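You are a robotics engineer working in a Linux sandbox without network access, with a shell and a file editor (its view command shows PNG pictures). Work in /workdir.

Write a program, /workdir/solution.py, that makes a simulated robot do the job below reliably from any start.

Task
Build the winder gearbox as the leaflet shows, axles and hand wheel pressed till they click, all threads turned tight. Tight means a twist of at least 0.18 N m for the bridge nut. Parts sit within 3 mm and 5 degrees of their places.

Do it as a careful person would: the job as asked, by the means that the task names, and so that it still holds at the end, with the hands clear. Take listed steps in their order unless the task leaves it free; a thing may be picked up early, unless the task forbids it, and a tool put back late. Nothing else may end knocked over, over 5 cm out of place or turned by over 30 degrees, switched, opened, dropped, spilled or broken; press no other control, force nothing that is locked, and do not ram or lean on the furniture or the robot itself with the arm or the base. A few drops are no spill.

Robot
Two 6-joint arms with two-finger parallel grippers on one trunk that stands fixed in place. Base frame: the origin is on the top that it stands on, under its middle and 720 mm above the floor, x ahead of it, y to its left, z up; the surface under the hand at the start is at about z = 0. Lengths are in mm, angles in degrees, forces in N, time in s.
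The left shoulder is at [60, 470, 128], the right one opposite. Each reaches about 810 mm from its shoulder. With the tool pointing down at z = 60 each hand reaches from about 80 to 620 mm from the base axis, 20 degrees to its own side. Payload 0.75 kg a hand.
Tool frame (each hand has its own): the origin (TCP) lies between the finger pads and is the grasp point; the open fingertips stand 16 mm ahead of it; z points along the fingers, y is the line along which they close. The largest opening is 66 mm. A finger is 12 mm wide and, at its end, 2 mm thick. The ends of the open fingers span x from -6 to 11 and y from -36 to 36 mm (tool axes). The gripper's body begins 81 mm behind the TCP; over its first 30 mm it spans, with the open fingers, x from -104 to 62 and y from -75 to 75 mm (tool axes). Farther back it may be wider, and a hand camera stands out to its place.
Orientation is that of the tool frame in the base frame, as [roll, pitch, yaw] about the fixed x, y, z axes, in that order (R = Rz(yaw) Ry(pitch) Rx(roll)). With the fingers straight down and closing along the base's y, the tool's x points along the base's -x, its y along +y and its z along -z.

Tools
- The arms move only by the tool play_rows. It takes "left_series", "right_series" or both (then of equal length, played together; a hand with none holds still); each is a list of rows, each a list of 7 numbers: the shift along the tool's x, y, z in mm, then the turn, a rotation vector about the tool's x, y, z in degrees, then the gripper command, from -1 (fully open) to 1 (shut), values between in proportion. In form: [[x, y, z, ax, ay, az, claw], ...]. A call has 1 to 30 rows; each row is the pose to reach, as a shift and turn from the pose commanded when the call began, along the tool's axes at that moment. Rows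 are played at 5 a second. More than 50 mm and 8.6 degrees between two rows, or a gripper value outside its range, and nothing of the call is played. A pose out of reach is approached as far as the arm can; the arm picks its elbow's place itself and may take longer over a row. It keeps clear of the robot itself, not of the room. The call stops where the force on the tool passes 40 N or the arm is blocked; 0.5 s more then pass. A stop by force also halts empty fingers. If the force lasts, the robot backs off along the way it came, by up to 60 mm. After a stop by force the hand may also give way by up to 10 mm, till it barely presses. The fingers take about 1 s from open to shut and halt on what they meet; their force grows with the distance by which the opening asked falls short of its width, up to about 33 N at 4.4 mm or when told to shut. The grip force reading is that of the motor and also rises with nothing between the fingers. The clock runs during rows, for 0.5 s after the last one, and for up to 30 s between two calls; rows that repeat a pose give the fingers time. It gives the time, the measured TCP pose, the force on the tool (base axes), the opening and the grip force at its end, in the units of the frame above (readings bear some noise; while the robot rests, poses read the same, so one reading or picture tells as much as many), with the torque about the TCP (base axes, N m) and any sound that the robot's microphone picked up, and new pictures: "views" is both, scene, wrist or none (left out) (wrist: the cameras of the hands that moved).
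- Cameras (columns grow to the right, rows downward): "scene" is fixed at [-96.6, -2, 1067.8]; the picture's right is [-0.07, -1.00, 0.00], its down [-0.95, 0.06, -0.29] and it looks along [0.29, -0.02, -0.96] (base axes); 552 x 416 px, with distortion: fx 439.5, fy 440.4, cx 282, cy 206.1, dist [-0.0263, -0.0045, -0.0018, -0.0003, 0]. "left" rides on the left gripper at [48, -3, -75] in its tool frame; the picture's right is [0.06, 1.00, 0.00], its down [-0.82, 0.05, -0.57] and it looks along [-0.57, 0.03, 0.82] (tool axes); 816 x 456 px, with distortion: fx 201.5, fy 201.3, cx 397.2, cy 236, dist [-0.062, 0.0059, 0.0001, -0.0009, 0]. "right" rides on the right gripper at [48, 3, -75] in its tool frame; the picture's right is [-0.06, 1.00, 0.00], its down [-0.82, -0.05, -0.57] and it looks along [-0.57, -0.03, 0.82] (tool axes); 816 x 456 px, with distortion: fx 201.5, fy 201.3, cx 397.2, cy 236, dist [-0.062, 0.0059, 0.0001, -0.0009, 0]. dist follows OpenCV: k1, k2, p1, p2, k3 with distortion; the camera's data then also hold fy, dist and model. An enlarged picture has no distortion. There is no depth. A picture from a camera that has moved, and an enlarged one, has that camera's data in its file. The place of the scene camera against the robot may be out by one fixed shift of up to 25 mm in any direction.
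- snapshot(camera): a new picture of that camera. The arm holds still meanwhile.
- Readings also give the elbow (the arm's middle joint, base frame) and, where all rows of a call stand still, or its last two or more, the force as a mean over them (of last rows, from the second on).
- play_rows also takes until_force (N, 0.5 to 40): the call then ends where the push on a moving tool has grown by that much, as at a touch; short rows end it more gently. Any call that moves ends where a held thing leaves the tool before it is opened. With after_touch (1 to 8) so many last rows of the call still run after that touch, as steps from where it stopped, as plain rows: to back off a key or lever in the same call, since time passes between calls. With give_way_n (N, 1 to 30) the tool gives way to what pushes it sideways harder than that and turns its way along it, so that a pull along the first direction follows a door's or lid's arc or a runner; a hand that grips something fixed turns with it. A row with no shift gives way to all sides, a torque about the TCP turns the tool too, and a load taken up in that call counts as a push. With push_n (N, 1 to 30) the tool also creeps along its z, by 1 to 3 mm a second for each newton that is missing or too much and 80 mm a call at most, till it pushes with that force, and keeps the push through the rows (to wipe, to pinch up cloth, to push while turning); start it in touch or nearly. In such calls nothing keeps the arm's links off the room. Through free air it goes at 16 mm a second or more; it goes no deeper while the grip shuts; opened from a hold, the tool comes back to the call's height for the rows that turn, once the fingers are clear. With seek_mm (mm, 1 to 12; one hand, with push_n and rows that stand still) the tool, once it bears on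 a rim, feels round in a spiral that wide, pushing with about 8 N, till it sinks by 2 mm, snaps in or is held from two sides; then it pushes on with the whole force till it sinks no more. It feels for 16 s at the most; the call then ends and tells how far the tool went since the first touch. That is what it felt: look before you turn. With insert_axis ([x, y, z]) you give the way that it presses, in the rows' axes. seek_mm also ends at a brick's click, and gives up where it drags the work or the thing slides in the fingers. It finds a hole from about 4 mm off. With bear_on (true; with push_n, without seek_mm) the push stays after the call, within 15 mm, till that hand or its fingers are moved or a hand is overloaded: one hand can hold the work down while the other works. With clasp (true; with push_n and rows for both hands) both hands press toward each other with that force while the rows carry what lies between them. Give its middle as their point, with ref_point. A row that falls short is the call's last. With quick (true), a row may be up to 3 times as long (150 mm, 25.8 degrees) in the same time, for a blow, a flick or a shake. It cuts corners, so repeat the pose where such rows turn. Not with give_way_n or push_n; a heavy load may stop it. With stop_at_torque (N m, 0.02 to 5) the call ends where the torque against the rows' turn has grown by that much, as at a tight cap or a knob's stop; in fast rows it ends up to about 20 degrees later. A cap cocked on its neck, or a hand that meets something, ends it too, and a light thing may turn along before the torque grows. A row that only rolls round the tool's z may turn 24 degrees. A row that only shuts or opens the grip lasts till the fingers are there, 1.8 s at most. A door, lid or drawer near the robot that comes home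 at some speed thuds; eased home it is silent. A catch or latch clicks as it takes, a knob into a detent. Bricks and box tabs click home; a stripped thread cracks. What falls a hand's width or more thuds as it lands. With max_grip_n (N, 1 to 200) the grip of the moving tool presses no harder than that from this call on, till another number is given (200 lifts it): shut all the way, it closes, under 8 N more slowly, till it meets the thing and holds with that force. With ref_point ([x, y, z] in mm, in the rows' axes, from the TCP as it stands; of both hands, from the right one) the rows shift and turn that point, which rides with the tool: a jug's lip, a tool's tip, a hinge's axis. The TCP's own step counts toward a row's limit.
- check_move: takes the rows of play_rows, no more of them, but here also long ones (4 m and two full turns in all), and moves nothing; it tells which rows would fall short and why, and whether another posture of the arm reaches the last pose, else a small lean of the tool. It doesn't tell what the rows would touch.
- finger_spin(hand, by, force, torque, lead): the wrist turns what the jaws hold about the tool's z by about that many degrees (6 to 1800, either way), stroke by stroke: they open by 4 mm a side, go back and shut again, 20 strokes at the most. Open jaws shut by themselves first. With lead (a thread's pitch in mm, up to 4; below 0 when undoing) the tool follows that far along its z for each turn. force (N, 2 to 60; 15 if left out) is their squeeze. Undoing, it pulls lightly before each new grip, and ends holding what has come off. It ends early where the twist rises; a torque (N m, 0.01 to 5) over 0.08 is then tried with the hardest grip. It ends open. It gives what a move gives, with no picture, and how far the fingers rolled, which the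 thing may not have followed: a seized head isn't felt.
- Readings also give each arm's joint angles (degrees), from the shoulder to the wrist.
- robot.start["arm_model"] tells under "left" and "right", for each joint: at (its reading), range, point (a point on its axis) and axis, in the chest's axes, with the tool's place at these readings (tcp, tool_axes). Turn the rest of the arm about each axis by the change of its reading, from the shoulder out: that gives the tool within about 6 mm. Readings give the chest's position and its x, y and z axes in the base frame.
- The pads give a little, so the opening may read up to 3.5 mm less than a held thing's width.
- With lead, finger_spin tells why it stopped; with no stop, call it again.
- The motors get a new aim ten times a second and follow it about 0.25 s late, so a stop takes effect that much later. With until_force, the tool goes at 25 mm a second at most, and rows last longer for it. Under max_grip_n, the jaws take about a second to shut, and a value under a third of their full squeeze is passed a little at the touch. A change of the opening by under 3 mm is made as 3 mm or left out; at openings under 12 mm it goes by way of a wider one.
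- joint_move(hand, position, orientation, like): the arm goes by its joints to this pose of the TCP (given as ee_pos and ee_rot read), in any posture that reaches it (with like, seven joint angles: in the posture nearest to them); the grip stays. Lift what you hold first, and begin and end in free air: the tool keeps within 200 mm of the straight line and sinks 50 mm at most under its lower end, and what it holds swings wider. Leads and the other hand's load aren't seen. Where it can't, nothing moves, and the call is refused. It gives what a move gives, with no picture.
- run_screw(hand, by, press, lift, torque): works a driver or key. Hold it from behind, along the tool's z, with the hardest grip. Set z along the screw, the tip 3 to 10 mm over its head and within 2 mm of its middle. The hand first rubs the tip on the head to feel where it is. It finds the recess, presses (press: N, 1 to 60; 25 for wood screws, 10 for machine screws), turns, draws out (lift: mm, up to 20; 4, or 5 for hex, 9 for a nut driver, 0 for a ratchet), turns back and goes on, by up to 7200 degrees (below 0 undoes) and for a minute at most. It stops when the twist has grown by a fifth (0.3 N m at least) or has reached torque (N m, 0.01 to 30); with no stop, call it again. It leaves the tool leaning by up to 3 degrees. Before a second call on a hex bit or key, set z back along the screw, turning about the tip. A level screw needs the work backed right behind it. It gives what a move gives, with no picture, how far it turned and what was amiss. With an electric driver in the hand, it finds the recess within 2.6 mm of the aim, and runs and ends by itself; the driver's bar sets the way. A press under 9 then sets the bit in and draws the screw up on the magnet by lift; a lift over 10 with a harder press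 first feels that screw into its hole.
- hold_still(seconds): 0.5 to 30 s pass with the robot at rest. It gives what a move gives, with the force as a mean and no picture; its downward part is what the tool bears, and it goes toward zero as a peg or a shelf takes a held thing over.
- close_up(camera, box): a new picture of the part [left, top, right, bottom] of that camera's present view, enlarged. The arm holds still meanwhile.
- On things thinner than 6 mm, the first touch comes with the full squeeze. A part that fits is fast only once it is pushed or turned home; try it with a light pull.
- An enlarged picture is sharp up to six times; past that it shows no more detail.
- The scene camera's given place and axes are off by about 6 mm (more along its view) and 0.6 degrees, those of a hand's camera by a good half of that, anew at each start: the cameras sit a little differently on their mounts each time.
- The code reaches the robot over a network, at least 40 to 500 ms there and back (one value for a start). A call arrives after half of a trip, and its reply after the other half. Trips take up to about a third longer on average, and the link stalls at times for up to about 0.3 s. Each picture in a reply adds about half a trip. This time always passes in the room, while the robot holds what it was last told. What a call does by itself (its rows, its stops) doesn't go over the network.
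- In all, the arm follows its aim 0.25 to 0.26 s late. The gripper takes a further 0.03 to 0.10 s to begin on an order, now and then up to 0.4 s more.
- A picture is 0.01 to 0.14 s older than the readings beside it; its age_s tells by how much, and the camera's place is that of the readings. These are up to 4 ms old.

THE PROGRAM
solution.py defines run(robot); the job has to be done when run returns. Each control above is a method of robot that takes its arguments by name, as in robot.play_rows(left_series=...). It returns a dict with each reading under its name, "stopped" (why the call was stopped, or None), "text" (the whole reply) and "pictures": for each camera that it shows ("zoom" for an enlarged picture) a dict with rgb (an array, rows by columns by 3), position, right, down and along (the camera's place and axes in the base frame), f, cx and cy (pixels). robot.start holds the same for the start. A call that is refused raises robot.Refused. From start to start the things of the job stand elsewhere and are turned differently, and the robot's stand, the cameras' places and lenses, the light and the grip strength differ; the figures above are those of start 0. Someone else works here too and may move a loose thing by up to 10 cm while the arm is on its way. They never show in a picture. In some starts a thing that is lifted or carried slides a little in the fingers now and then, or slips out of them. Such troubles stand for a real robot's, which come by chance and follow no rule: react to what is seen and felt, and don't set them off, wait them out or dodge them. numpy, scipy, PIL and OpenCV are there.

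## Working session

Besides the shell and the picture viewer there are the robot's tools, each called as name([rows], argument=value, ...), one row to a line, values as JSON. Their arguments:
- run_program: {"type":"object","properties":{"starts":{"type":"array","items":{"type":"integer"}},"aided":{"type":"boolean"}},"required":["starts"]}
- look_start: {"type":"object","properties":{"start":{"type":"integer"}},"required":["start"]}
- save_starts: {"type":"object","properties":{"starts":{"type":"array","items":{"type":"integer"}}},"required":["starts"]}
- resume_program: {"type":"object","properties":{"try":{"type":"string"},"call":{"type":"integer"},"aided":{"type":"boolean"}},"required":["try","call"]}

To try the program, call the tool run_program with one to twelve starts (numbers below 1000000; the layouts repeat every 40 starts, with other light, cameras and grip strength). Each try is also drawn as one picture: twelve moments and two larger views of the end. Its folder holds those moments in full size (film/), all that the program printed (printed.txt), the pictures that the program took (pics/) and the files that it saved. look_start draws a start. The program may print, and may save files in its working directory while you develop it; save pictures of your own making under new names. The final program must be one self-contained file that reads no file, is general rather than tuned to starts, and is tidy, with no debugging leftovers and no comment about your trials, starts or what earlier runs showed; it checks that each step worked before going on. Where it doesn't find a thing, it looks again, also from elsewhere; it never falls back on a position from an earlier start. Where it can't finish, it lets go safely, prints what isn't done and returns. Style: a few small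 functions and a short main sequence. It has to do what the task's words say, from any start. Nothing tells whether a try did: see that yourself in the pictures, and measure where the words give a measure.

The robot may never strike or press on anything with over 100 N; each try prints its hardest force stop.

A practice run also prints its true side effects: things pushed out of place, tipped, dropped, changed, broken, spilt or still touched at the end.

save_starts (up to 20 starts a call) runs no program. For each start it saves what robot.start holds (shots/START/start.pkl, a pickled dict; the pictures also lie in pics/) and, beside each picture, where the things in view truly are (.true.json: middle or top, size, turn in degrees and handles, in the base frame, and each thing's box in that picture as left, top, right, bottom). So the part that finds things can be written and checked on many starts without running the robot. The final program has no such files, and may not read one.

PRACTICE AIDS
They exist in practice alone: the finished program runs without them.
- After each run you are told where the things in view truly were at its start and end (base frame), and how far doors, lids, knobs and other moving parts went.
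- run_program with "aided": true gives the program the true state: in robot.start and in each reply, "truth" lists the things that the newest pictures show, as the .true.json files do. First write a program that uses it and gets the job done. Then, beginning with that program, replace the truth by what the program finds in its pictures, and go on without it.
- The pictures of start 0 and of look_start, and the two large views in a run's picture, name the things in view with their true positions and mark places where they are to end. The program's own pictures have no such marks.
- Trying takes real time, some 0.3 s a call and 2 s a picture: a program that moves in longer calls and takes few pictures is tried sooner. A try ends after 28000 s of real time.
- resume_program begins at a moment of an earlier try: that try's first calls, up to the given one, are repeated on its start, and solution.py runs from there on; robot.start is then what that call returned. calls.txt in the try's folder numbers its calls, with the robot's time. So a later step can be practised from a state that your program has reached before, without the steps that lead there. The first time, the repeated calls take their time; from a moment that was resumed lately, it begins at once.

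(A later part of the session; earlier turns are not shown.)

```bash
cd /workdir && cat src/h_job.py
```

```text
# ---------------------------------------------------------------- the bench

Step = namedtuple("Step", "name x z entry")  # a seat on the bed, and the height at which the part meets its pin
LEAFLET = [*(Step("axle", i * PITCH, AXLE_FOOT, BED_TOP) for i in range(-2, 3)),
           Step("short spacer", 0, 16, 70), Step("medium spacer", PITCH, 16, 70), Step("long spacer", 2 * PITCH, 16, 70),
           Step("input gear", -2 * PITCH, 16, 70), Step("double gear", -PITCH, 16, 70), Step("double gear", 0, 25, 70),
           Step("double gear", PITCH, 34, 70), Step("output gear", 2 * PITCH, 43, 70),
           Step("pillar", -STUD_X, 16, 78), Step("pillar", STUD_X, 16, 78), Step("bridge", 0, 64, 78),
           Step("nut", -STUD_X, 70, 81), Step("nut", STUD_X, 70, 81), Step("hand wheel", -2 * PITCH, 75, 83)]


class Bench:
    """The two arms and all that is known to stand on the table."""

    def __init__(self, robot):
        readings = dict(robot.start)
        self.arms = [Arm(robot, side, readings) for side in (1, -1)]
        self.bed, self.rack = Thing("bed", NOWHERE), Thing("rack", NOWHERE)
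        self.backdrop, self.rests, self.tours, self.calibrated = 340, [], 0, False
        self.last, self.loose, self.slack_nuts = LEAFLET[0], 0, 0
        self.things = [self.bed, self.rack, *(Thing("stud", shift(x, 0, BED_TOP), self.bed) for x in (-STUD_X, STUD_X)),
                       *(Thing("axle", shift(38 * i, 0, AXLE_FOOT), self.rack) for i in range(-2, 3)),
                       *(Thing(step.name, NOWHERE) for step in LEAFLET if step.name != "axle")]

    def others(self, part):
        return [thing for thing in self.things if thing is not part]

    def family(self, part):
        """The part and what rides on it, but for what may turn its teeth any way."""
        return [part] + [thing for thing in self.things if thing.base is part and not thing.shape.toothed]

    def is_free(self, place):
        return all(thing.gap(place + UP) > 5 for thing in self.things)

    def held(self, arm):
        return next((thing for thing in self.things if thing.base is arm), None)

    def open_steps(self):
        """What is left to do, in order; the farthest axle hole comes first, so that the nearer ones can pass axles on."""
        steps = [step for step in LEAFLET if all(thing.step != step for thing in self.things)]
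        axles = sorted((step for step in steps if step.name == "axle"),
                       key=lambda step: -norm(carry(self.bed.T, (step.x, 0, 0)) - SHOULDER))
        return axles + steps[len(axles):]

    def unclicked(self):
        fits = [thing for thing in self.things if thing.step and thing.name in ("axle", "hand wheel")]
        return fits if sum(arm.clicks for arm in self.arms) + self.loose < len(fits) else []

    def make_way(self, arm):
        """Parks the other arm."""
        for other in self.arms:
            parking = downward((250, 470 * other.side, 230), 180)
            if other is not arm and norm((other.T - parking)[:3, 3]) > 40:
                other.travel(parking, rest=0)

    def tour(self):
        """Pictures of the whole table top, taken from other places each time."""
        aside = (0, 0, 30, -25)[self.tours % 4]
        self.tours += 1
        for arm in [arm for arm in self.arms if not self.held(arm)]:
            self.make_way(arm)
            arm.opening = 66
            for x, y in ((320, 120), (125, 100), (135, 260), (320, 300), (300, 500)):
                arm.travel(downward((x, (y + aside) * arm.side, 270), 180 + aside), rest=4)
                yield arm.look()


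# ---------------------------------------------------------------- handling


def holds(arm, part):
    return abs(arm.width + 1.5 - GRIPS[part.name].width) < 2.7


def approach(move, part, height):
    """The hand's pose with the fingertips so high above the part's foot."""
    yaw = move.pick_yaw
    if part.name == "bridge":
        yaw += wrap(2 * (heading(part.T[:3, 0]) - yaw)) / 2
    return hand_at(part.place + UP * height, yaw, move.lean) @ shift(TIP[0] * (part.name == "nut"), 0, 0)


def hover(bench, move, part):
    bench.make_way(move.arm)
    move.arm.opening = GRIPS[part.name].width + 12
    move.arm.travel(approach(move, part, CLEAR + 5 - part.place[2]), rest=4)


def pick(bench, move, part):
    arm, grip = move.arm, GRIPS[part.name]
    hover(bench, move, part)
    for reach, height, step in ((12, part.shape.height + 8, 20), (3, grip.height, 8)):
        if not locate(bench, arm, part, reach):
            raise Trouble(f"the {part.name} is not where it was")
        arm.lower(approach(move, part, height), step, rest=4 if reach > 3 else 2)
    arm.grip(0)
    held = inv(arm.T) @ part.T
    P('gripped', arm.width, carry(inv(held), TIP))
    if not holds(arm, part):
        raise Trouble(f"the fingers missed the {part.name}")
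    held[1, 3] -= carry(held, UP * grip.height)[1]
    part.origin, part.base, part.at, part.step = part.T, arm, held, None
    part.place_yaw, part.lean = move.place_yaw, move.lean
    arm.glide(pose(UP * 20) @ arm.T, rest=0)
    arm.glide(pose(UP * max(0, CLEAR - part.place[2])) @ arm.T, step=30, rest=0)


def let_go(arm, part, base, T):
    arm.glide(arm.T, rest=0)
    arm.grip(arm.width + 12, max_grip_n=200)
    part.base = base
    part.T = T
    arm.rise(CLEAR + 15, rest=3)


def turned_to_place(part, place):
    """The pose that the held part gets at this place when the hand turns as planned."""
    return pose(place, (0, 0, heading((downward(place, part.place_yaw, part.lean) @ part.at)[:3, 0])))


def set_down(bench, part, T):
    """Stands the held part on the table."""
    arm = part.base
    arm.travel(pose(UP * CLEAR) @ T @ inv(part.at), rest=0)
    arm.glide(pose(UP * 18) @ T @ inv(part.at), step=25, rest=4)
    see_held(arm.look(part.cage(8)), arm, part)
    arm.lower(pose(UP * 5) @ T @ inv(part.at))
    arm.glide(pose(-UP - arm.lag) @ T @ inv(part.at), step=3)
    let_go(arm, part, None, T)


FEELERS = (0, 0), (0, 0), (1.3, 0), (-1.3, 0), (0, 1.3), (0, -1.3), (2.5, 0), (-2.5, 0), (3.7, 0), (-3.7, 0)


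class Fitting:
    """A held part on its way to its seat on the bed."""

    def __init__(self, bench, part, step):
        self.bench, self.arm, self.part, self.step = bench, part.base, part, step
        self.arm.snapped = False

    @property
    def seat(self):
        """The part's pose on the bed: turned as the hand was planned to stand, and so that its teeth mesh."""
        bed, place = self.bench.bed.T, (self.step.x, 0, self.step.z)
        yaw = heading((inv(bed) @ turned_to_place(self.part, carry(bed, place)))[:3, 0]) * (self.part.name != "bridge")
        for gear in self.bench.things if "gear" in self.part.name else ():
            if gear.step and gear.shape.toothed and abs(gear.step.x + PITCH - self.step.x) < 1:
                yaw -= wrap(24 * yaw + 12 * heading(gear.at[:3, 0]) + 180) / 24
        return pose(place, (0, 0, yaw))

    @property
    def height(self):
        return carry(inv(self.bench.bed.T), self.part.place)[2]

    @property
    def clicked(self):
        return self.part.name == "axle" and self.arm.snapped

    @property
    def entered(self):
        return self.clicked or self.height < self.step.entry - (1.2 if self.part.name == "nut" else 3.5)

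    def hand(self, z, turn=0):
        return self.bench.bed.T @ shift(0, 0, z - self.step.z) @ self.seat @ spin(2, turn) @ inv(self.part.at)

    def come_over(self):
        self.bench.make_way(self.arm)
        self.arm.travel(self.hand(max(CLEAR, self.step.entry + 34)), rest=0)

    def line_up(self, above):
        """Holds the part over its seat and looks at both in one picture."""
        arm, part, bed = self.arm, self.part, self.bench.bed
        arm.glide(self.hand(self.step.entry + above), step=12, rest=4)
        if part.name == "input gear":
            arm.grip(0, max_grip_n=3)
        if not holds(arm, part):
            raise Trouble(f"the {part.name} has slipped")
        view = arm.look(np.vstack([part.cage(6), carry(bed.T, grid(42, 84) + (self.step.x, 0, BED_TOP))]))
        see_held(view, part)
        see_bed(self.bench, view)

    def touch(self, aside):
        """Lowers the part onto its pin or hole, so far off the middle."""
        point, entry = self.part.at[:3, 3], self.step.entry
        self.arm.lower(self.hand(entry + 5) @ shift(*aside, 0), rest=2)
        self.arm.dip(point, carry(self.hand(entry) @ shift(*aside, 0), point), 7)

    def gauge(self):
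        """The part rests at the entry's height, which tells how far off it sits along the camera's line of sight."""
        sight = self.part.place - carry(self.arm.T, self.arm.mount[:3, 3])
        tip('gauge', self)
        self.part.T = pose(sight * (self.step.entry - self.height) / sight[2]) @ self.part.T
        self.arm.glide(self.hand(self.step.entry + 14), rest=0)

    def coax(self):
        """Works a part that has caught on the bevel further in."""
        arm = self.arm
        for force in (0, 0, 12, 0) if self.part.name != "input gear" else (0,):
            if self.entered:
                break
            if force:
                arm.glide(arm.T, rest=0)
                arm.push(force, self.part.place)
            else:
                arm.glide(pose(-UP * (3 + max(0, arm.lag[2]))) @ arm.T, step=2)
            tip('coax', self)

    def enter(self):
        """Starts the part on its pin or in its hole, feeling round if it does not go at once."""
        part = self.part
        for aside in FEELERS:
            self.line_up(30 if part.name == "axle" else 18)
            if part.name == "nut":
                self.touch((0, 4.5))
                self.gauge()
            self.touch(aside)
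            tip('enter', self)
            self.coax()
            if part.name == "input gear":
                see_held(self.arm.look(part.cage(12)), part)
            if self.entered:
                return
            if self.height > self.step.entry + 2:
                self.gauge()
        raise Trouble(f"the {part.name} does not go on")

    def drop(self):
        """Lets the part fall the last bit onto its pin, which a push aside would spring out of the bed."""
        arm, entry = self.arm, self.step.entry
        self.line_up(18)
        self.line_up(7)
        for _ in range(8):
            if not 2 < self.height - entry < 5:
                arm.glide(pose(UP * np.clip(entry + 3.5 - self.height, -2, 2)) @ arm.T, step=1)
            point = self.part.at[:3, 3]
            arm.centre(point, carry(self.hand(self.height), point), 0.35)
            tip('drop', self)
            if self.height - entry < 6 and norm(carry(inv(self.bench.bed.T @ self.seat), self.part.place)[:2]) < 0.4:
                break
        arm.grip(arm.width + 5)

    def sink(self):
        """Lowers the part to its seat; a gear that lands on its neighbour's teeth is lifted and turned a little."""
        for turn, depth in ((0, 1), (5, 1), (-5, 1), (0, 5), (7.5, 5)):
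            if turn and self.part.shape.toothed:
                self.arm.glide(self.hand(self.height + 3, turn), step=2, rest=1)
            self.arm.glide(self.hand(self.step.z - depth, turn * self.part.shape.toothed), step=8)
            tip('down' if (turn, depth) == (0, 1) else int(turn), self)
            if self.clicked or self.height < self.step.z + 4:
                return
        raise Trouble(f"the {self.part.name} does not go down")

    def release(self):
        let_go(self.arm, self.part, self.bench.bed, self.bench.bed.T @ self.seat)


THREAD = 2170  # degrees that a nut turns from the top of its stud down to the bridge
TIGHT = 0.27  # N m, with a margin for the reading's noise


def wrench(arm, drag):
    """Leans on the turn degree by degree; returns whether the twist outgrew the wrist's own drag by enough."""
    for _ in range(15):
        arm.roll(arm.command[5] + 1, 2)
        if arm.reading("moment")[2] > drag + TIGHT:
            return True
    return False


def tighten(arm, nut):
    """Runs the held nut down its stud, stroke by stroke; returns whether it came tight."""
    start, turned, drag = arm.T, 0, [0.15]
    lowering = max(0, carry(inv(nut.T), carry(start, TIP))[2] - 5)
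    arm.play([np.r_[arm.aim(pose(-2 * UP) @ start)[:5], arm.command[5]]])
    for _ in range(12):
        begun = arm.q[5]
        try:
            if arm.roll(150, 10.1 if turned < THREAD - 320 else 2.5, stop_at_torque=0.15):
                drag.append(arm.reading("moment")[2])
            elif turned + arm.q[5] - begun > THREAD - 600 and wrench(arm, np.median(drag)):
                P('tight', turned + arm.q[5] - begun, arm.reading('moment')[2], np.array(drag), carry(inv(start), arm.T[:3, 3]))
                return True
        except Trouble as trouble:
            print("Taking the nut afresh:", trouble)
        turned += arm.q[5] - begun
        P('turned', turned, carry(inv(start), arm.T[:3, 3]), arm.reading('ft_force'), arm.reading('moment')[2])
        grasp = pose(-UP * (lowering + min(turned, THREAD) / 360)) @ start
        arm.grip(38)
        if arm.astray:
            arm.rise(CLEAR + 15)
            arm.travel(pose(UP * 20) @ grasp)
            arm.lower(grasp)
        arm.play([np.r_[arm.aim(pose(-2 * UP) @ grasp)[:5], arm.command[5]]])
        arm.roll(-150, 22)
        arm.grip(0)
        if not holds(arm, nut):
            break
    return False


def press(bench, part):
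    """Presses on a part's top with the shut fingertips; returns whether it is home and has stayed so.

    The hand wheel is met with one edge, right on its middle, or the gear under it would pry its axle loose."""
    wheel = part.name == "hand wheel"
    lean, point = (3, TIP + (4, 0, 0)) if wheel else (0, TIP)

    def top(above=0):
        return carry(part.T, UP * (part.shape.height + above))

    def hand(above, aside=0):
        return downward(top(above) + aside, yaw, lean) @ pose(-point)

    _, yaw, arm = min(((*stance(bench, arm, top(), Grip(0, 0), lean, ALL_ROUND, part), arm) for arm in bench.arms), key=first)
    P('press', part.name, part.at[0, 3], arm.name, yaw)
    bench.make_way(arm)
    arm.opening, arm.snapped, pops = 0, False, arm.pops
    arm.travel(hand(35), rest=4)
    view = arm.look(carry(bench.bed.T, grid(42, 84) + (part.at[0, 3], 0, 40)))
    see_bed(bench, view)
    leaning = np.zeros(3) if wheel else see_top(bench, view, part)[1]
    P('leaning', leaning)
    arm.lower(hand(20, leaning))
    arm.lower(hand(5, leaning), rest=2)
    arm.dip(point, top(1.5) + leaning, 0)
    if norm(leaning) > 2 and arm.click(top(), 3) and not arm.snapped:
        arm.centre(point, top(1), 1)
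    met = arm.click(top(), 36 if wheel else 26, limp=wheel)
    P('pushed', (carry(arm.T, point) - top()) @ arm.T[:3, :3])
    arm.ease(top())
    arm.rise(CLEAR + 15)
    return met and arm.pops == pops


# ---------------------------------------------------------------- the job


def fetch(bench, step):
    """Takes up a part for this step; what is out of one hand's reach is passed on by way of a stop."""
    for straight in (False, True):
        goal = bench.bed.T @ shift(step.x, 0, step.z)
        parts = [t for t in bench.things if t.name == step.name and not t.step and t.place[2] > NOWHERE[2, 3] / 2]
        if not parts:
            raise Trouble(f"the {step.name} is not to be seen")
        part = min(parts, key=lambda part: best_move(bench, part, part.T, goal, LEANS).cost)
        move = next_move(bench, part, goal, straight)
        P('move', part.name, part.place, move.cost, move.arm.name, move[2:5], move.goal is goal)
        pick(bench, move, part)
        if move.goal is goal:
            return part
        if part.name == "axle":
            fitting = Fitting(bench, part, LEAFLET[round(carry(inv(bench.bed.T), move.goal[:3, 3])[0] / PITCH) + 2])
            fitting.come_over()
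            fitting.enter()
            fitting.release()
            part.step = fitting.step if fitting.clicked else None
        else:
            set_down(bench, part, turned_to_place(part, move.goal[:3, 3]))
    raise Trouble(f"the {step.name} is out of reach")


def install(bench, step):
    part = next(filter(None, map(bench.held, bench.arms)), None) or fetch(bench, step)
    arm, fitting = part.base, Fitting(bench, part, step)
    checkpoint(bench, 'held')
    try:
        fitting.come_over()
        if part.name == "hand wheel":
            fitting.drop()
        else:
            fitting.enter()
        if part.name not in ("input gear", "nut", "hand wheel") and not fitting.clicked:
            fitting.sink()
        if part.name == "axle":
            arm.click(part.place, 19)
    except Trouble as trouble:
        P('SLIP?', trouble, arm.width)
        fell_on = not holds(arm, part) and norm((part.place - carry(bench.bed.T, (step.x, 0, 0)))[:2]) < 10
        if not (fell_on or fitting.clicked):
            raise
    try:
        if part.name == "nut":
            bench.slack_nuts += 1
            bench.slack_nuts -= tighten(arm, part)
    finally:
        part.step, bench.last = step, step
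        fitting.release()
    see_seated(bench, arm, part)


def click_home(bench):
    """Presses what may have come loose, nearest to the last work first, till every fit has clicked and stayed so."""
    covered = any(thing.name == "input gear" and thing.step for thing in bench.things)
    parts = [part for part in bench.unclicked() if not (covered and part.step == LEAFLET[0])]
    for part in sorted(parts, key=lambda part: (abs(part.step.x - bench.last.x), part.name == "axle")):
        for _ in range(4):
            if not bench.unclicked() or press(bench, part):
                break
    if bench.unclicked():
        P('TROUBLE loose')
        bench.loose += 1


def clear_hands(bench):
    """Lifts both hands out of the work and notes what they have lost."""
    for arm in bench.arms:
        part = bench.held(arm)
        if part and not holds(arm, part):
            part.lose()
        if not bench.held(arm):
            arm.grip(min(66, arm.width + 12), max_grip_n=200)
        if carry(arm.T, TIP)[2] < CLEAR + 60:
            arm.rise(CLEAR + 60)


def build(bench):
    while bench.unclicked() or bench.open_steps():
        checkpoint(bench, 'click' if bench.unclicked() else bench.open_steps()[0])
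        if bench.unclicked() and not any(map(bench.held, bench.arms)):
            click_home(bench)
        else:
            install(bench, bench.open_steps()[0])


def work(bench):
    """Builds; after a setback it looks the table over and goes on."""
    for _ in range(LIMIT):
        try:
            if not bench.calibrated:
                calibrate(bench)
            survey(bench)
            build(bench)
            return
        except Trouble as trouble:
            print("Setback:", trouble)
            P('TROUBLE', trouble)
            clear_hands(bench)


def withdraw(bench):
    """Puts back what is still held and parks both hands."""
    clear_hands(bench)
    for part in filter(None, map(bench.held, bench.arms)):
        set_down(bench, part, part.origin)
    bench.make_way(None)


def main(bench):
    for stage in (work, withdraw):
        try:
            stage(bench)
        except Trouble as trouble:
            print("Stopped:", trouble)
    undone = [f"fitting the {step.name}" for step in bench.open_steps()]
    if bench.loose or bench.unclicked():
        undone.append("clicking every axle and the hand wheel home")
    if bench.slack_nuts:
        undone.append("turning both nuts tight")
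    print("Not done: " + ", ".join(undone) if undone else "The gearbox is built.")
    P('DONE' if not undone else 'TROUBLE undone %s' % undone[:2])
```

```bash
cd /workdir && cat src/d_arm.py src/dev.py src/x_exp.py; cat tmp/full.sh tmp/mk.sh tmp/brief.py
```

```text
# ---------------------------------------------------------------- one arm


class Trouble(Exception):
    """A step went wrong."""


class Arm:
    """Moves in true poses: `fault` holds the offsets of its joints and of its hand."""

    def __init__(self, robot, side, readings):
        self.robot, self.side, self.readings = robot, side, readings
        self.name = "left" if side > 0 else "right"
        self.fault, self.mount = np.zeros(12), MOUNT[side]
        self.astray, self.fingers_seen = True, False
        self.opening, self.command, self.lag, self.slack = 66.0, None, np.zeros(3), np.zeros(6)
        self.clicks, self.pops, self.snapped = 0, 0, False

    def call(self, control, **arguments):
        try:
            reply = getattr(self.robot, control)(**arguments)
        except self.robot.Refused as refusal:
            raise Trouble(refusal) from None
        self.readings.update(reply)
        for sound in re.findall("snap|pop", " ".join(re.findall("^heard.*", reply["text"], re.MULTILINE))):
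            self.snapped = sound == "snap"
            self.clicks += 1 if self.snapped else -1
            self.pops += not self.snapped
        return reply

    def reading(self, key):
        return self.readings[f"{self.name}_{key}"]

    @property
    def q(self):
        turn = Rotation.from_euler("xyz", self.reading("ee_rot"), degrees=True).as_rotvec(degrees=True)
        return joints_for(pose(self.reading("ee_pos"), turn), self.side)

    @property
    def T(self):
        return self.tool(self.q, self.fault)

    @property
    def width(self):
        return self.reading("gripper_width")

    @property
    def repose(self):
        """The aims under which the arm stays where it is and pushes on nothing."""
        return self.q + sag(self.q) + self.slack

    def tool(self, q, fault):
        return tool_at(q + fault[:6], self.side) @ twist(fault[6:])

    def levers(self, point):
        return levers(self.q + self.fault[:6], self.side, point)

    def aim(self, T):
        q = joints_for(T @ inv(twist(self.fault[6:])), self.side) - self.fault[:6]
        return q + sag(q)

    def jump(self, q):
        """Goes to these joint aims by the robot's own planner, which also makes the command known."""
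        T = tool_at(q, self.side)
        self.call("joint_move", hand=self.name, position=T[:3, 3].tolist(), like=self.reading("joint angles"),
                  orientation=Rotation.from_matrix(T[:3, :3]).as_euler("xyz", degrees=True).tolist())
        self.command, self.astray = q, False

    def play(self, keys, **options):
        """Plays joint aims, one a row, with more rows between those that lie too far apart."""
        aims = []
        for a, b in zip([self.command, *keys], keys):
            step = untwist(inv(tool_at(a, self.side)) @ tool_at(b, self.side))
            rows = max(norm(step[:3]) / 45, norm(step[3:]) / 8) if any(a[:5] != b[:5]) else 0
            aims += list(np.linspace(a, b, int(rows) + 2)[1:])
        for first in range(0, len(aims), 30):
            origin, batch = inv(tool_at(self.command, self.side)), aims[first:first + 30]
            rows = [[*untwist(origin @ tool_at(q, self.side)).tolist(), 1 - self.opening / 33] for q in batch]
            reply = self.call("play_rows", **{self.name + "_series": rows}, views="none", **options)
            self.command = batch[-1]
            if reply["stopped"] or "out of reach" in reply["text"]:
                self.command, self.astray = self.q + (0 if reply["stopped"] else sag(self.q)), True
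                raise Trouble(reply["stopped"] or f"the {self.name} arm does not reach")

    def travel(self, T, rest=2):
        """Goes through free air, swinging round the shoulder, the wrist the way its joints allow."""
        if self.astray:
            self.jump(self.q + sag(self.q))
        start, end, axis = self.command, self.aim(T), SHOULDER * [1, self.side, 0]
        a, b = (tool_at(q, self.side)[:3, 3] - axis for q in (start, end))
        ends = np.array([(np.radians(heading(p)), norm(p[:2]), p[2]) for p in (a, b)])
        turn = abs(end - start)
        count = int(max(norm(np.diff(ends, axis=0) * (ends[:, 1].max(), 1, 1)) / 35, turn.max() / 5,
                        turn[[0, 3, 5]].sum() / 7)) + 1
        aims = []
        for share in np.arange(1, count + 1) / count:
            angle, radius, z = ends[0] + (ends[1] - ends[0]) * share
            step = tool_at(start + (end - start) * share, self.side)
            step[:3, 3] = axis + (min(radius * np.cos(angle), max(a[0], b[0], 220)), radius * np.sin(angle), z)
            aims.append(joints_for(step, self.side))
        self.play(aims + [end] * rest)

    def glide(self, T, step=10, rest=2, **options):
        """Goes in a straight line from where the tool is, leading each joint by its friction."""
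        origin = self.T
        way = untwist(inv(origin) @ T)
        count = int(max(norm(way[:3]) / step, norm(way[3:]) / 5)) + 1
        aims = np.array([self.aim(origin @ twist(way * i / count)) for i in range(count + 1)])
        aims = list(aims[1:] + FRICTION * np.clip((aims[1:] - aims[0]) / 0.15, -1, 1))
        self.play(aims + aims[-1:] * rest, **options)

    def lower(self, T, step=5, rest=1):
        """Glides down through free air and learns how far the fingertips trail."""
        self.glide(pose(-self.lag) @ T, step, rest)
        off = carry(self.T, TIP) - carry(T, TIP)
        self.lag = np.clip(self.lag + off * (0.5, 0.5, 0.7), (-2, -2, -5), (2, 2, 5))

    def centre(self, point, target, within):
        """Aims a point of the tool at the target by the wrist alone; returns the shoulder's turn that is left to reach it.

        The joints stick and slip, so the fewer of them move, the truer is the way."""
        aims = np.where(WRIST, self.command, self.repose)
        for _ in range(8):
            place = carry(self.T, point)
            ways = self.levers(place)[[1, 3, 4]]
            drop, *turns = np.linalg.solve(ways.T, target - place)
            off = np.abs(turns) * norm(ways[1:], axis=1)
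            P('  centre', off * np.sign(turns))
            if norm(off) < within:
                break
            aims = aims + np.r_[0, 0, 0, (turns + 0.1 * np.sign(turns)) * (off > within / 2), 0]
            self.play([aims] * 2)
        return drop

    def dip(self, point, target, depth):
        """Sinks a point of the tool past the target by the shoulder alone."""
        drop = self.centre(point, target, 0.6) + depth / norm(self.levers(target)[1])
        self.slack = WRIST * (self.command - self.q - sag(self.q))
        self.play([self.repose + (0, lead, 0, 0, 0, 0) for lead in (0, *np.linspace(0.4, FRICTION[1] + drop, 7))])

    def rise(self, z, rest=0):
        """Lifts the fingertips straight up to this height."""
        self.glide(pose(UP * max(15, z - carry(self.T, TIP)[2])) @ self.T, 15, rest)

    def bear(self, base, point, shoulder, friction):
        """Joint aims that go with this aim of the shoulder, and the force with which they bear down on a point.

        The other joints are led from `base` by just what they would yield, so that they drag nothing aside."""
        per_newton = np.degrees(self.levers(point)) @ UP / -1000 / STIFFNESS
        force = max(0, (shoulder - friction - self.repose[1]) / per_newton[1])
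        aims = base + force * per_newton
        aims[1] = shoulder
        return aims, force

    def click(self, point, most, limp=False):
        """Bears down ever harder till it snaps; returns False if nothing was there to bear on.

        A limp wrist goes along with whatever pushes the fingertips aside."""
        force, base, floor = 0, self.repose, carry(self.T, TIP)[2] - 8
        shoulder = max(self.command[1], base[1] + FRICTION[1])
        while not self.snapped and force < most and self.reading("ft_force")[2] < 33:
            if carry(self.T, TIP)[2] < floor:
                return False
            shoulder += 0.35
            aims, force = self.bear(np.where(WRIST * limp, self.repose, base), point, shoulder, FRICTION[1])
            q0 = self.q
            self.play([aims] * 3)
            P('  bear', force, self.q - q0, self.reading('ft_force'), self.reading('moment'), carry(self.T, TIP) - point)
        P('click', self.snapped, force, self.reading('ft_force'), carry(self.T, TIP) - point)
        return True

    def ease(self, point):
        """Takes the load off the way it came, and lifts by the shoulder alone."""
        start, end = self.command[1] - 2 * FRICTION[1], self.repose[1] - FRICTION[1] - 1
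        q0 = self.q
        self.play([self.bear(self.repose, point, shoulder, -FRICTION[1])[0] for shoulder in np.linspace(start, end, 8)])
        P('  ease', self.q - q0, self.reading('ft_force'), carry(self.T, TIP) - point)

    def push(self, force, point):
        """Bears down on a point harder by this force, each joint led by just what it yields."""
        lead = np.degrees(self.levers(point)) @ UP * -force / 1000 / STIFFNESS
        self.play([self.command + lead * share for share in (0.5, 1, 1, 1)])

    def roll(self, angle, step, **options):
        """Turns the last joint alone to this angle; returns whether no torque stopped it."""
        angles = np.linspace(self.command[5], angle, int(abs(angle - self.command[5]) / step) + 2)[1:]
        try:
            self.play([np.r_[self.command[:5], a] for a in angles], **options)
        except Trouble as stop:
            if "torque" not in str(stop):
                raise
            return False
        return True

    def grip(self, opening, **options):
        rows = 2 + int(abs(self.width - opening) / 12)
        self.opening = opening
        self.play([self.command] * rows, **options)

    def look(self, points=None):
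        """An enlarged picture that takes in these points, or all that lies below the hand."""
        T, size = self.T @ self.mount, np.array([816, 456])
        uv = np.array([(198, 5), (596, 223)])
        if points is not None:
            p = carry(inv(T), points)
            xy = np.clip(p[:, :2] / np.maximum(p[:, 2:], 1), -2, 2)
            uv = xy * (1 + BARREL * np.minimum((xy ** 2).sum(1, keepdims=True), 3)) * FOCAL + CENTRE
        half = size / 2 * np.clip(((np.ptp(uv, axis=0) + 10) / size).max(), 1 / 6, 0.8)
        middle = np.clip((uv.min(0) + uv.max(0)) / 2, half, size - half)
        box = [int(round(edge)) for edge in (*(middle - half), *(middle + half))]
        picture = self.call("close_up", camera=self.name, box=box)["pictures"]["zoom"]
        return View(picture, T, Thing("fingers", self.T, shape=Fingers(self.width)))

    def find_fingers(self):
        """Learns how the camera sits on its mount from where it sees the fingers."""
        edges = moved(self.T, Fingers(self.width).edges(None))
        view = self.look(carry(self.T, TIP + [(x, y, 0) for x in (-25, 25) for y in (-60, 60)]))
        moves = np.array([move + UP * z for move in grid(9, 1) for z in np.arange(-15, 16, 1.5)]) @ self.T[:3, :3].T
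        best = pose(moves[match(view, edges, moves, 0.7).argmax()])
        found, share = fit(view, best @ self.T @ pose(TIP), moved(best, edges), np.repeat([5, 0.2], 3), (1.5, 1, 0.7))
        if share > 0.6:
            self.mount, self.fingers_seen = pose(TIP) @ inv(found) @ self.T @ self.mount, True


FOCAL, CENTRE, BARREL = 201.5, (397.2, 236), -0.062


import pickle, os, time, traceback
np.set_printoptions(suppress=True, linewidth=200, precision=2)
LOG = []; OUT = []; BASE = [0]
class Rec:
    def __init__(s, robot): s.r = robot; s.start = robot.start; s.Refused = robot.Refused; s.last = robot.start; LOG.append(('start', {}, robot.start))
    def __getattr__(s, n):
        def f(**k):
            try: r = getattr(s.r, n)(**k)
            except Exception as e: P('REFUSED', n, str(e)[:200]); raise
            LOG.append((n, k, r))
            if 'left_ee_pos' in r: s.last = r
            if r.get('stopped'): P('STOP', r['stopped'][:200])
            for l in r['text'].split('\n'):
                if l.startswith('heard'): P(l)
            return r
        return f
def N(): return len(LOG) - 1 + BASE[0]
def P(*a): OUT.append('[%d] ' % N() + ' '.join(('%.2f' % x if isinstance(x, (float, np.floating)) else str(x)) for x in a))
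VIEWS = []
def save():
    for n, k, r in LOG: r.pop('pictures', None) if n != 'start' else None
    pickle.dump(LOG, open('log.pkl', 'wb')); open('out.txt', 'w').write('\n'.join(OUT) + '\n'); pickle.dump(VIEWS, open('views.pkl', 'wb'))
def mark(v, pts, name, im=None, col=(0, 0, 255)):
    if im is None: im = (255 * ((v.rgb[..., ::-1] - 8) / 255) ** 0.7).astype(np.uint8).copy()
    for u in v.pixels(pts[:, :3]): cv2.circle(im, (int(u[0] * 8), int(u[1] * 8)), 7, col, -1, cv2.LINE_AA, 3)
    cv2.imwrite('m%03d_%s.jpg' % (N(), name), im); return im
def say(A, tag):
    r = A.robot.last; extra = [l for l in r['text'].split('\n') if not l.startswith(('left_', 'right_', 'chest', 'time', 'left joints', 'right joints', 'stops so', 'stopped'))]
    P(tag, 't', r['time'], 'at', A.T[:3, 3], 'F', A.reading('ft_force'), 'M', A.reading('moment'), 'w', A.width, '|', (r['stopped'] or '')[:110], extra or '')
def tip(tag, f):
    P(tag, untwist(inv(f.bench.bed.T @ f.seat) @ f.part.T)[:5], 'F', f.arm.reading('ft_force'), 'w', f.arm.width)
def dump(bench):
    idx = lambda b: None if b is None else ('arm', b.side) if isinstance(b, Arm) else bench.things.index(b)
    return dict(arms=[{n: np.copy(getattr(a, n)) if n in ('fault', 'mount') else getattr(a, n) for n in a.__dict__ if n not in ('robot', 'readings')} for a in bench.arms],
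                things=[(t.name, t.at.copy(), idx(t.base), {k: v for k, v in ((k, tuple(v) if isinstance(v, tuple) else v) for k, v in t.__dict__.items()) if k not in ('name', 'at', 'base', 'shape')}) for t in bench.things],
                other={k: tuple(v) if isinstance(v, tuple) else [t.at for t in v] if k == 'rests' else v for k, v in bench.__dict__.items() if k not in ('arms', 'bed', 'rack', 'things')})
def checkpoint(bench, tag=''):
    pickle.dump(dump(bench), open('s%03d.pkl' % N(), 'wb')); P('=====', tag, 't', bench.arms[0].readings['time']); open('out.txt', 'w').write('\n'.join(OUT) + '\n')
def restore(bench, st):
    arms = bench.arms
    for a, d in zip(arms, st['arms']):
        if 'snaps' in d: d['clicks'] = d.pop('snaps') - d.get('pops', 0)
        a.__dict__.update(d)
    things = [Thing(n, at) for n, at, *_ in st['things']]
    for t, (_, _, b, extra) in zip(things, st['things']):
        t.base = None if b is None else things[b] if isinstance(b, int) else arms[b[1] < 0]; t.__dict__.update(extra); t.step = t.step and Step(*t.step)
    bench.bed, bench.rack = things[:2]; bench.things = things; bench.__dict__.update(st['other']); bench.rests = [Thing('rest', T) for T in bench.rests]; bench.last = Step(*st['other'].get('last', LEAFLET[0])); return bench
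BENCH = [None]
def begin(robot, run=None, call=0):
    rb = Rec(robot); BASE[0] = call; bench = BENCH[0] = Bench(rb)
    if run: restore(bench, pickle.load(open(f'/workdir/runs/{run}/s{call:03d}.pkl', 'rb')))
    return rb, bench.arms, bench
_fit, _look = fit, Arm.look
def fit(view, T, edges, *a):
    F, share = _fit(view, T, edges, *a); import sys; who = sys._getframe(1).f_code.co_name
    if who != 'fitted': P('  fit', who, len(edges), share, untwist(inv(T) @ F)[[0, 1, 2, 5]])
    if len(edges) and who != 'fitted': mark(view, moved(F @ inv(T), edges), who)
    return F, share
def look(self, points=None):
    v = _look(self, points); import sys
    VIEWS.append(dict(n=N(), who=sys._getframe(1).f_code.co_name, side=self.side, T=v.T, tool=self.T, q=self.q, width=self.width, f=v.f, centre=v.centre, state=dump(BENCH[0]) if BENCH[0] else None, truth=LOG[-1][2].get('truth'))); return v
Arm.look = look
def guarded(f):
    def run(robot):
        try: f(robot)
        except Exception: P(traceback.format_exc()[-900:])
        finally:
            if BENCH[0]: checkpoint(BENCH[0], 'end')
            save()
    return run
GL=[]; _glide=Arm.glide
def glide(self, T, step=10, rest=2, **o):
    q0=self.q; c0=self.command; goal=self.aim(T)
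    try: _glide(self, T, step, rest, **o)
    finally: GL.append(dict(n=N(), side=self.side, q0=q0, c0=c0, goal=goal, c=self.command, q=self.q, step=step, rest=rest, F=self.reading('ft_force'))); pickle.dump(GL, open('gl.pkl','wb'))
Arm.glide=glide
LIMIT = 7
def snap(bench, arm, part, m=25, tag='done'):
    v = arm.look(part.cage(m)); mark(v, v.outline([part], bench.things), tag); return v
def truths(*names):
    for t in LOG[-1][2].get('truth') or []:
        if any(n in t['name'] for n in names): P('   truth', t['name'], t['centre'], t['size'], 'yaw', t['yaw'], 'tilt', t['tilt'], t.get('foot_top_z'))
cd /workdir; sh tmp/mk.sh <<'EOF'
@guarded
def run(robot):
    rb, arms, bench = begin(robot)
    main(bench)
EOF
cd /workdir; cat src/[a-w]_*.py src/dev.py src/x_exp.py - > solution.py
import sys,glob,re
for d in sorted(glob.glob(f'/workdir/runs/{sys.argv[1]}*')):
    try: L=open(d+'/out.txt').read().split('\n')
    except: print(d,'no out'); continue
    o=[]; last=''
    for l in L:
        m=re.match(r'\[(\d+)\] (.*)',l)
        if not m: 
            if l.strip(): last=l.strip()[:120]
            continue
        n,t=m.groups()
        if t.startswith('====='):
            k=re.match(r"===== Step\(name='(.*?)', x=(?:np.float64\()?(-?\d+)",t)
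            if k: o.append(' |%s:%s%s'%(n,''.join(w[0] for w in k.group(1).split()).upper(),k.group(2)))
            elif 'click' in t: o.append(' |%s:click'%n)
            elif 'end' in t: o.append(' END@%s %s %s'%(n,t.split()[-1],last))
        elif t.startswith('enter'): o.append('.')
        elif t.startswith('heard'): o.append(' '+t[7:])
        elif t.startswith('press'): o.append(' P%d'%float(re.search(r'-?[\d.]+',t).group()))
        elif t.startswith('move') and t.endswith('False'): o.append(' relay')
        elif re.match(r'-?\d+ \[',t): o.append('~')
        elif t.startswith(('TROUBLE','STOP','REFUSED','DONE')) and 'torque' not in t: o.append('\n   <%s %s>'%(n,t[:100]))
    print(d[14:],''.join(o))
```

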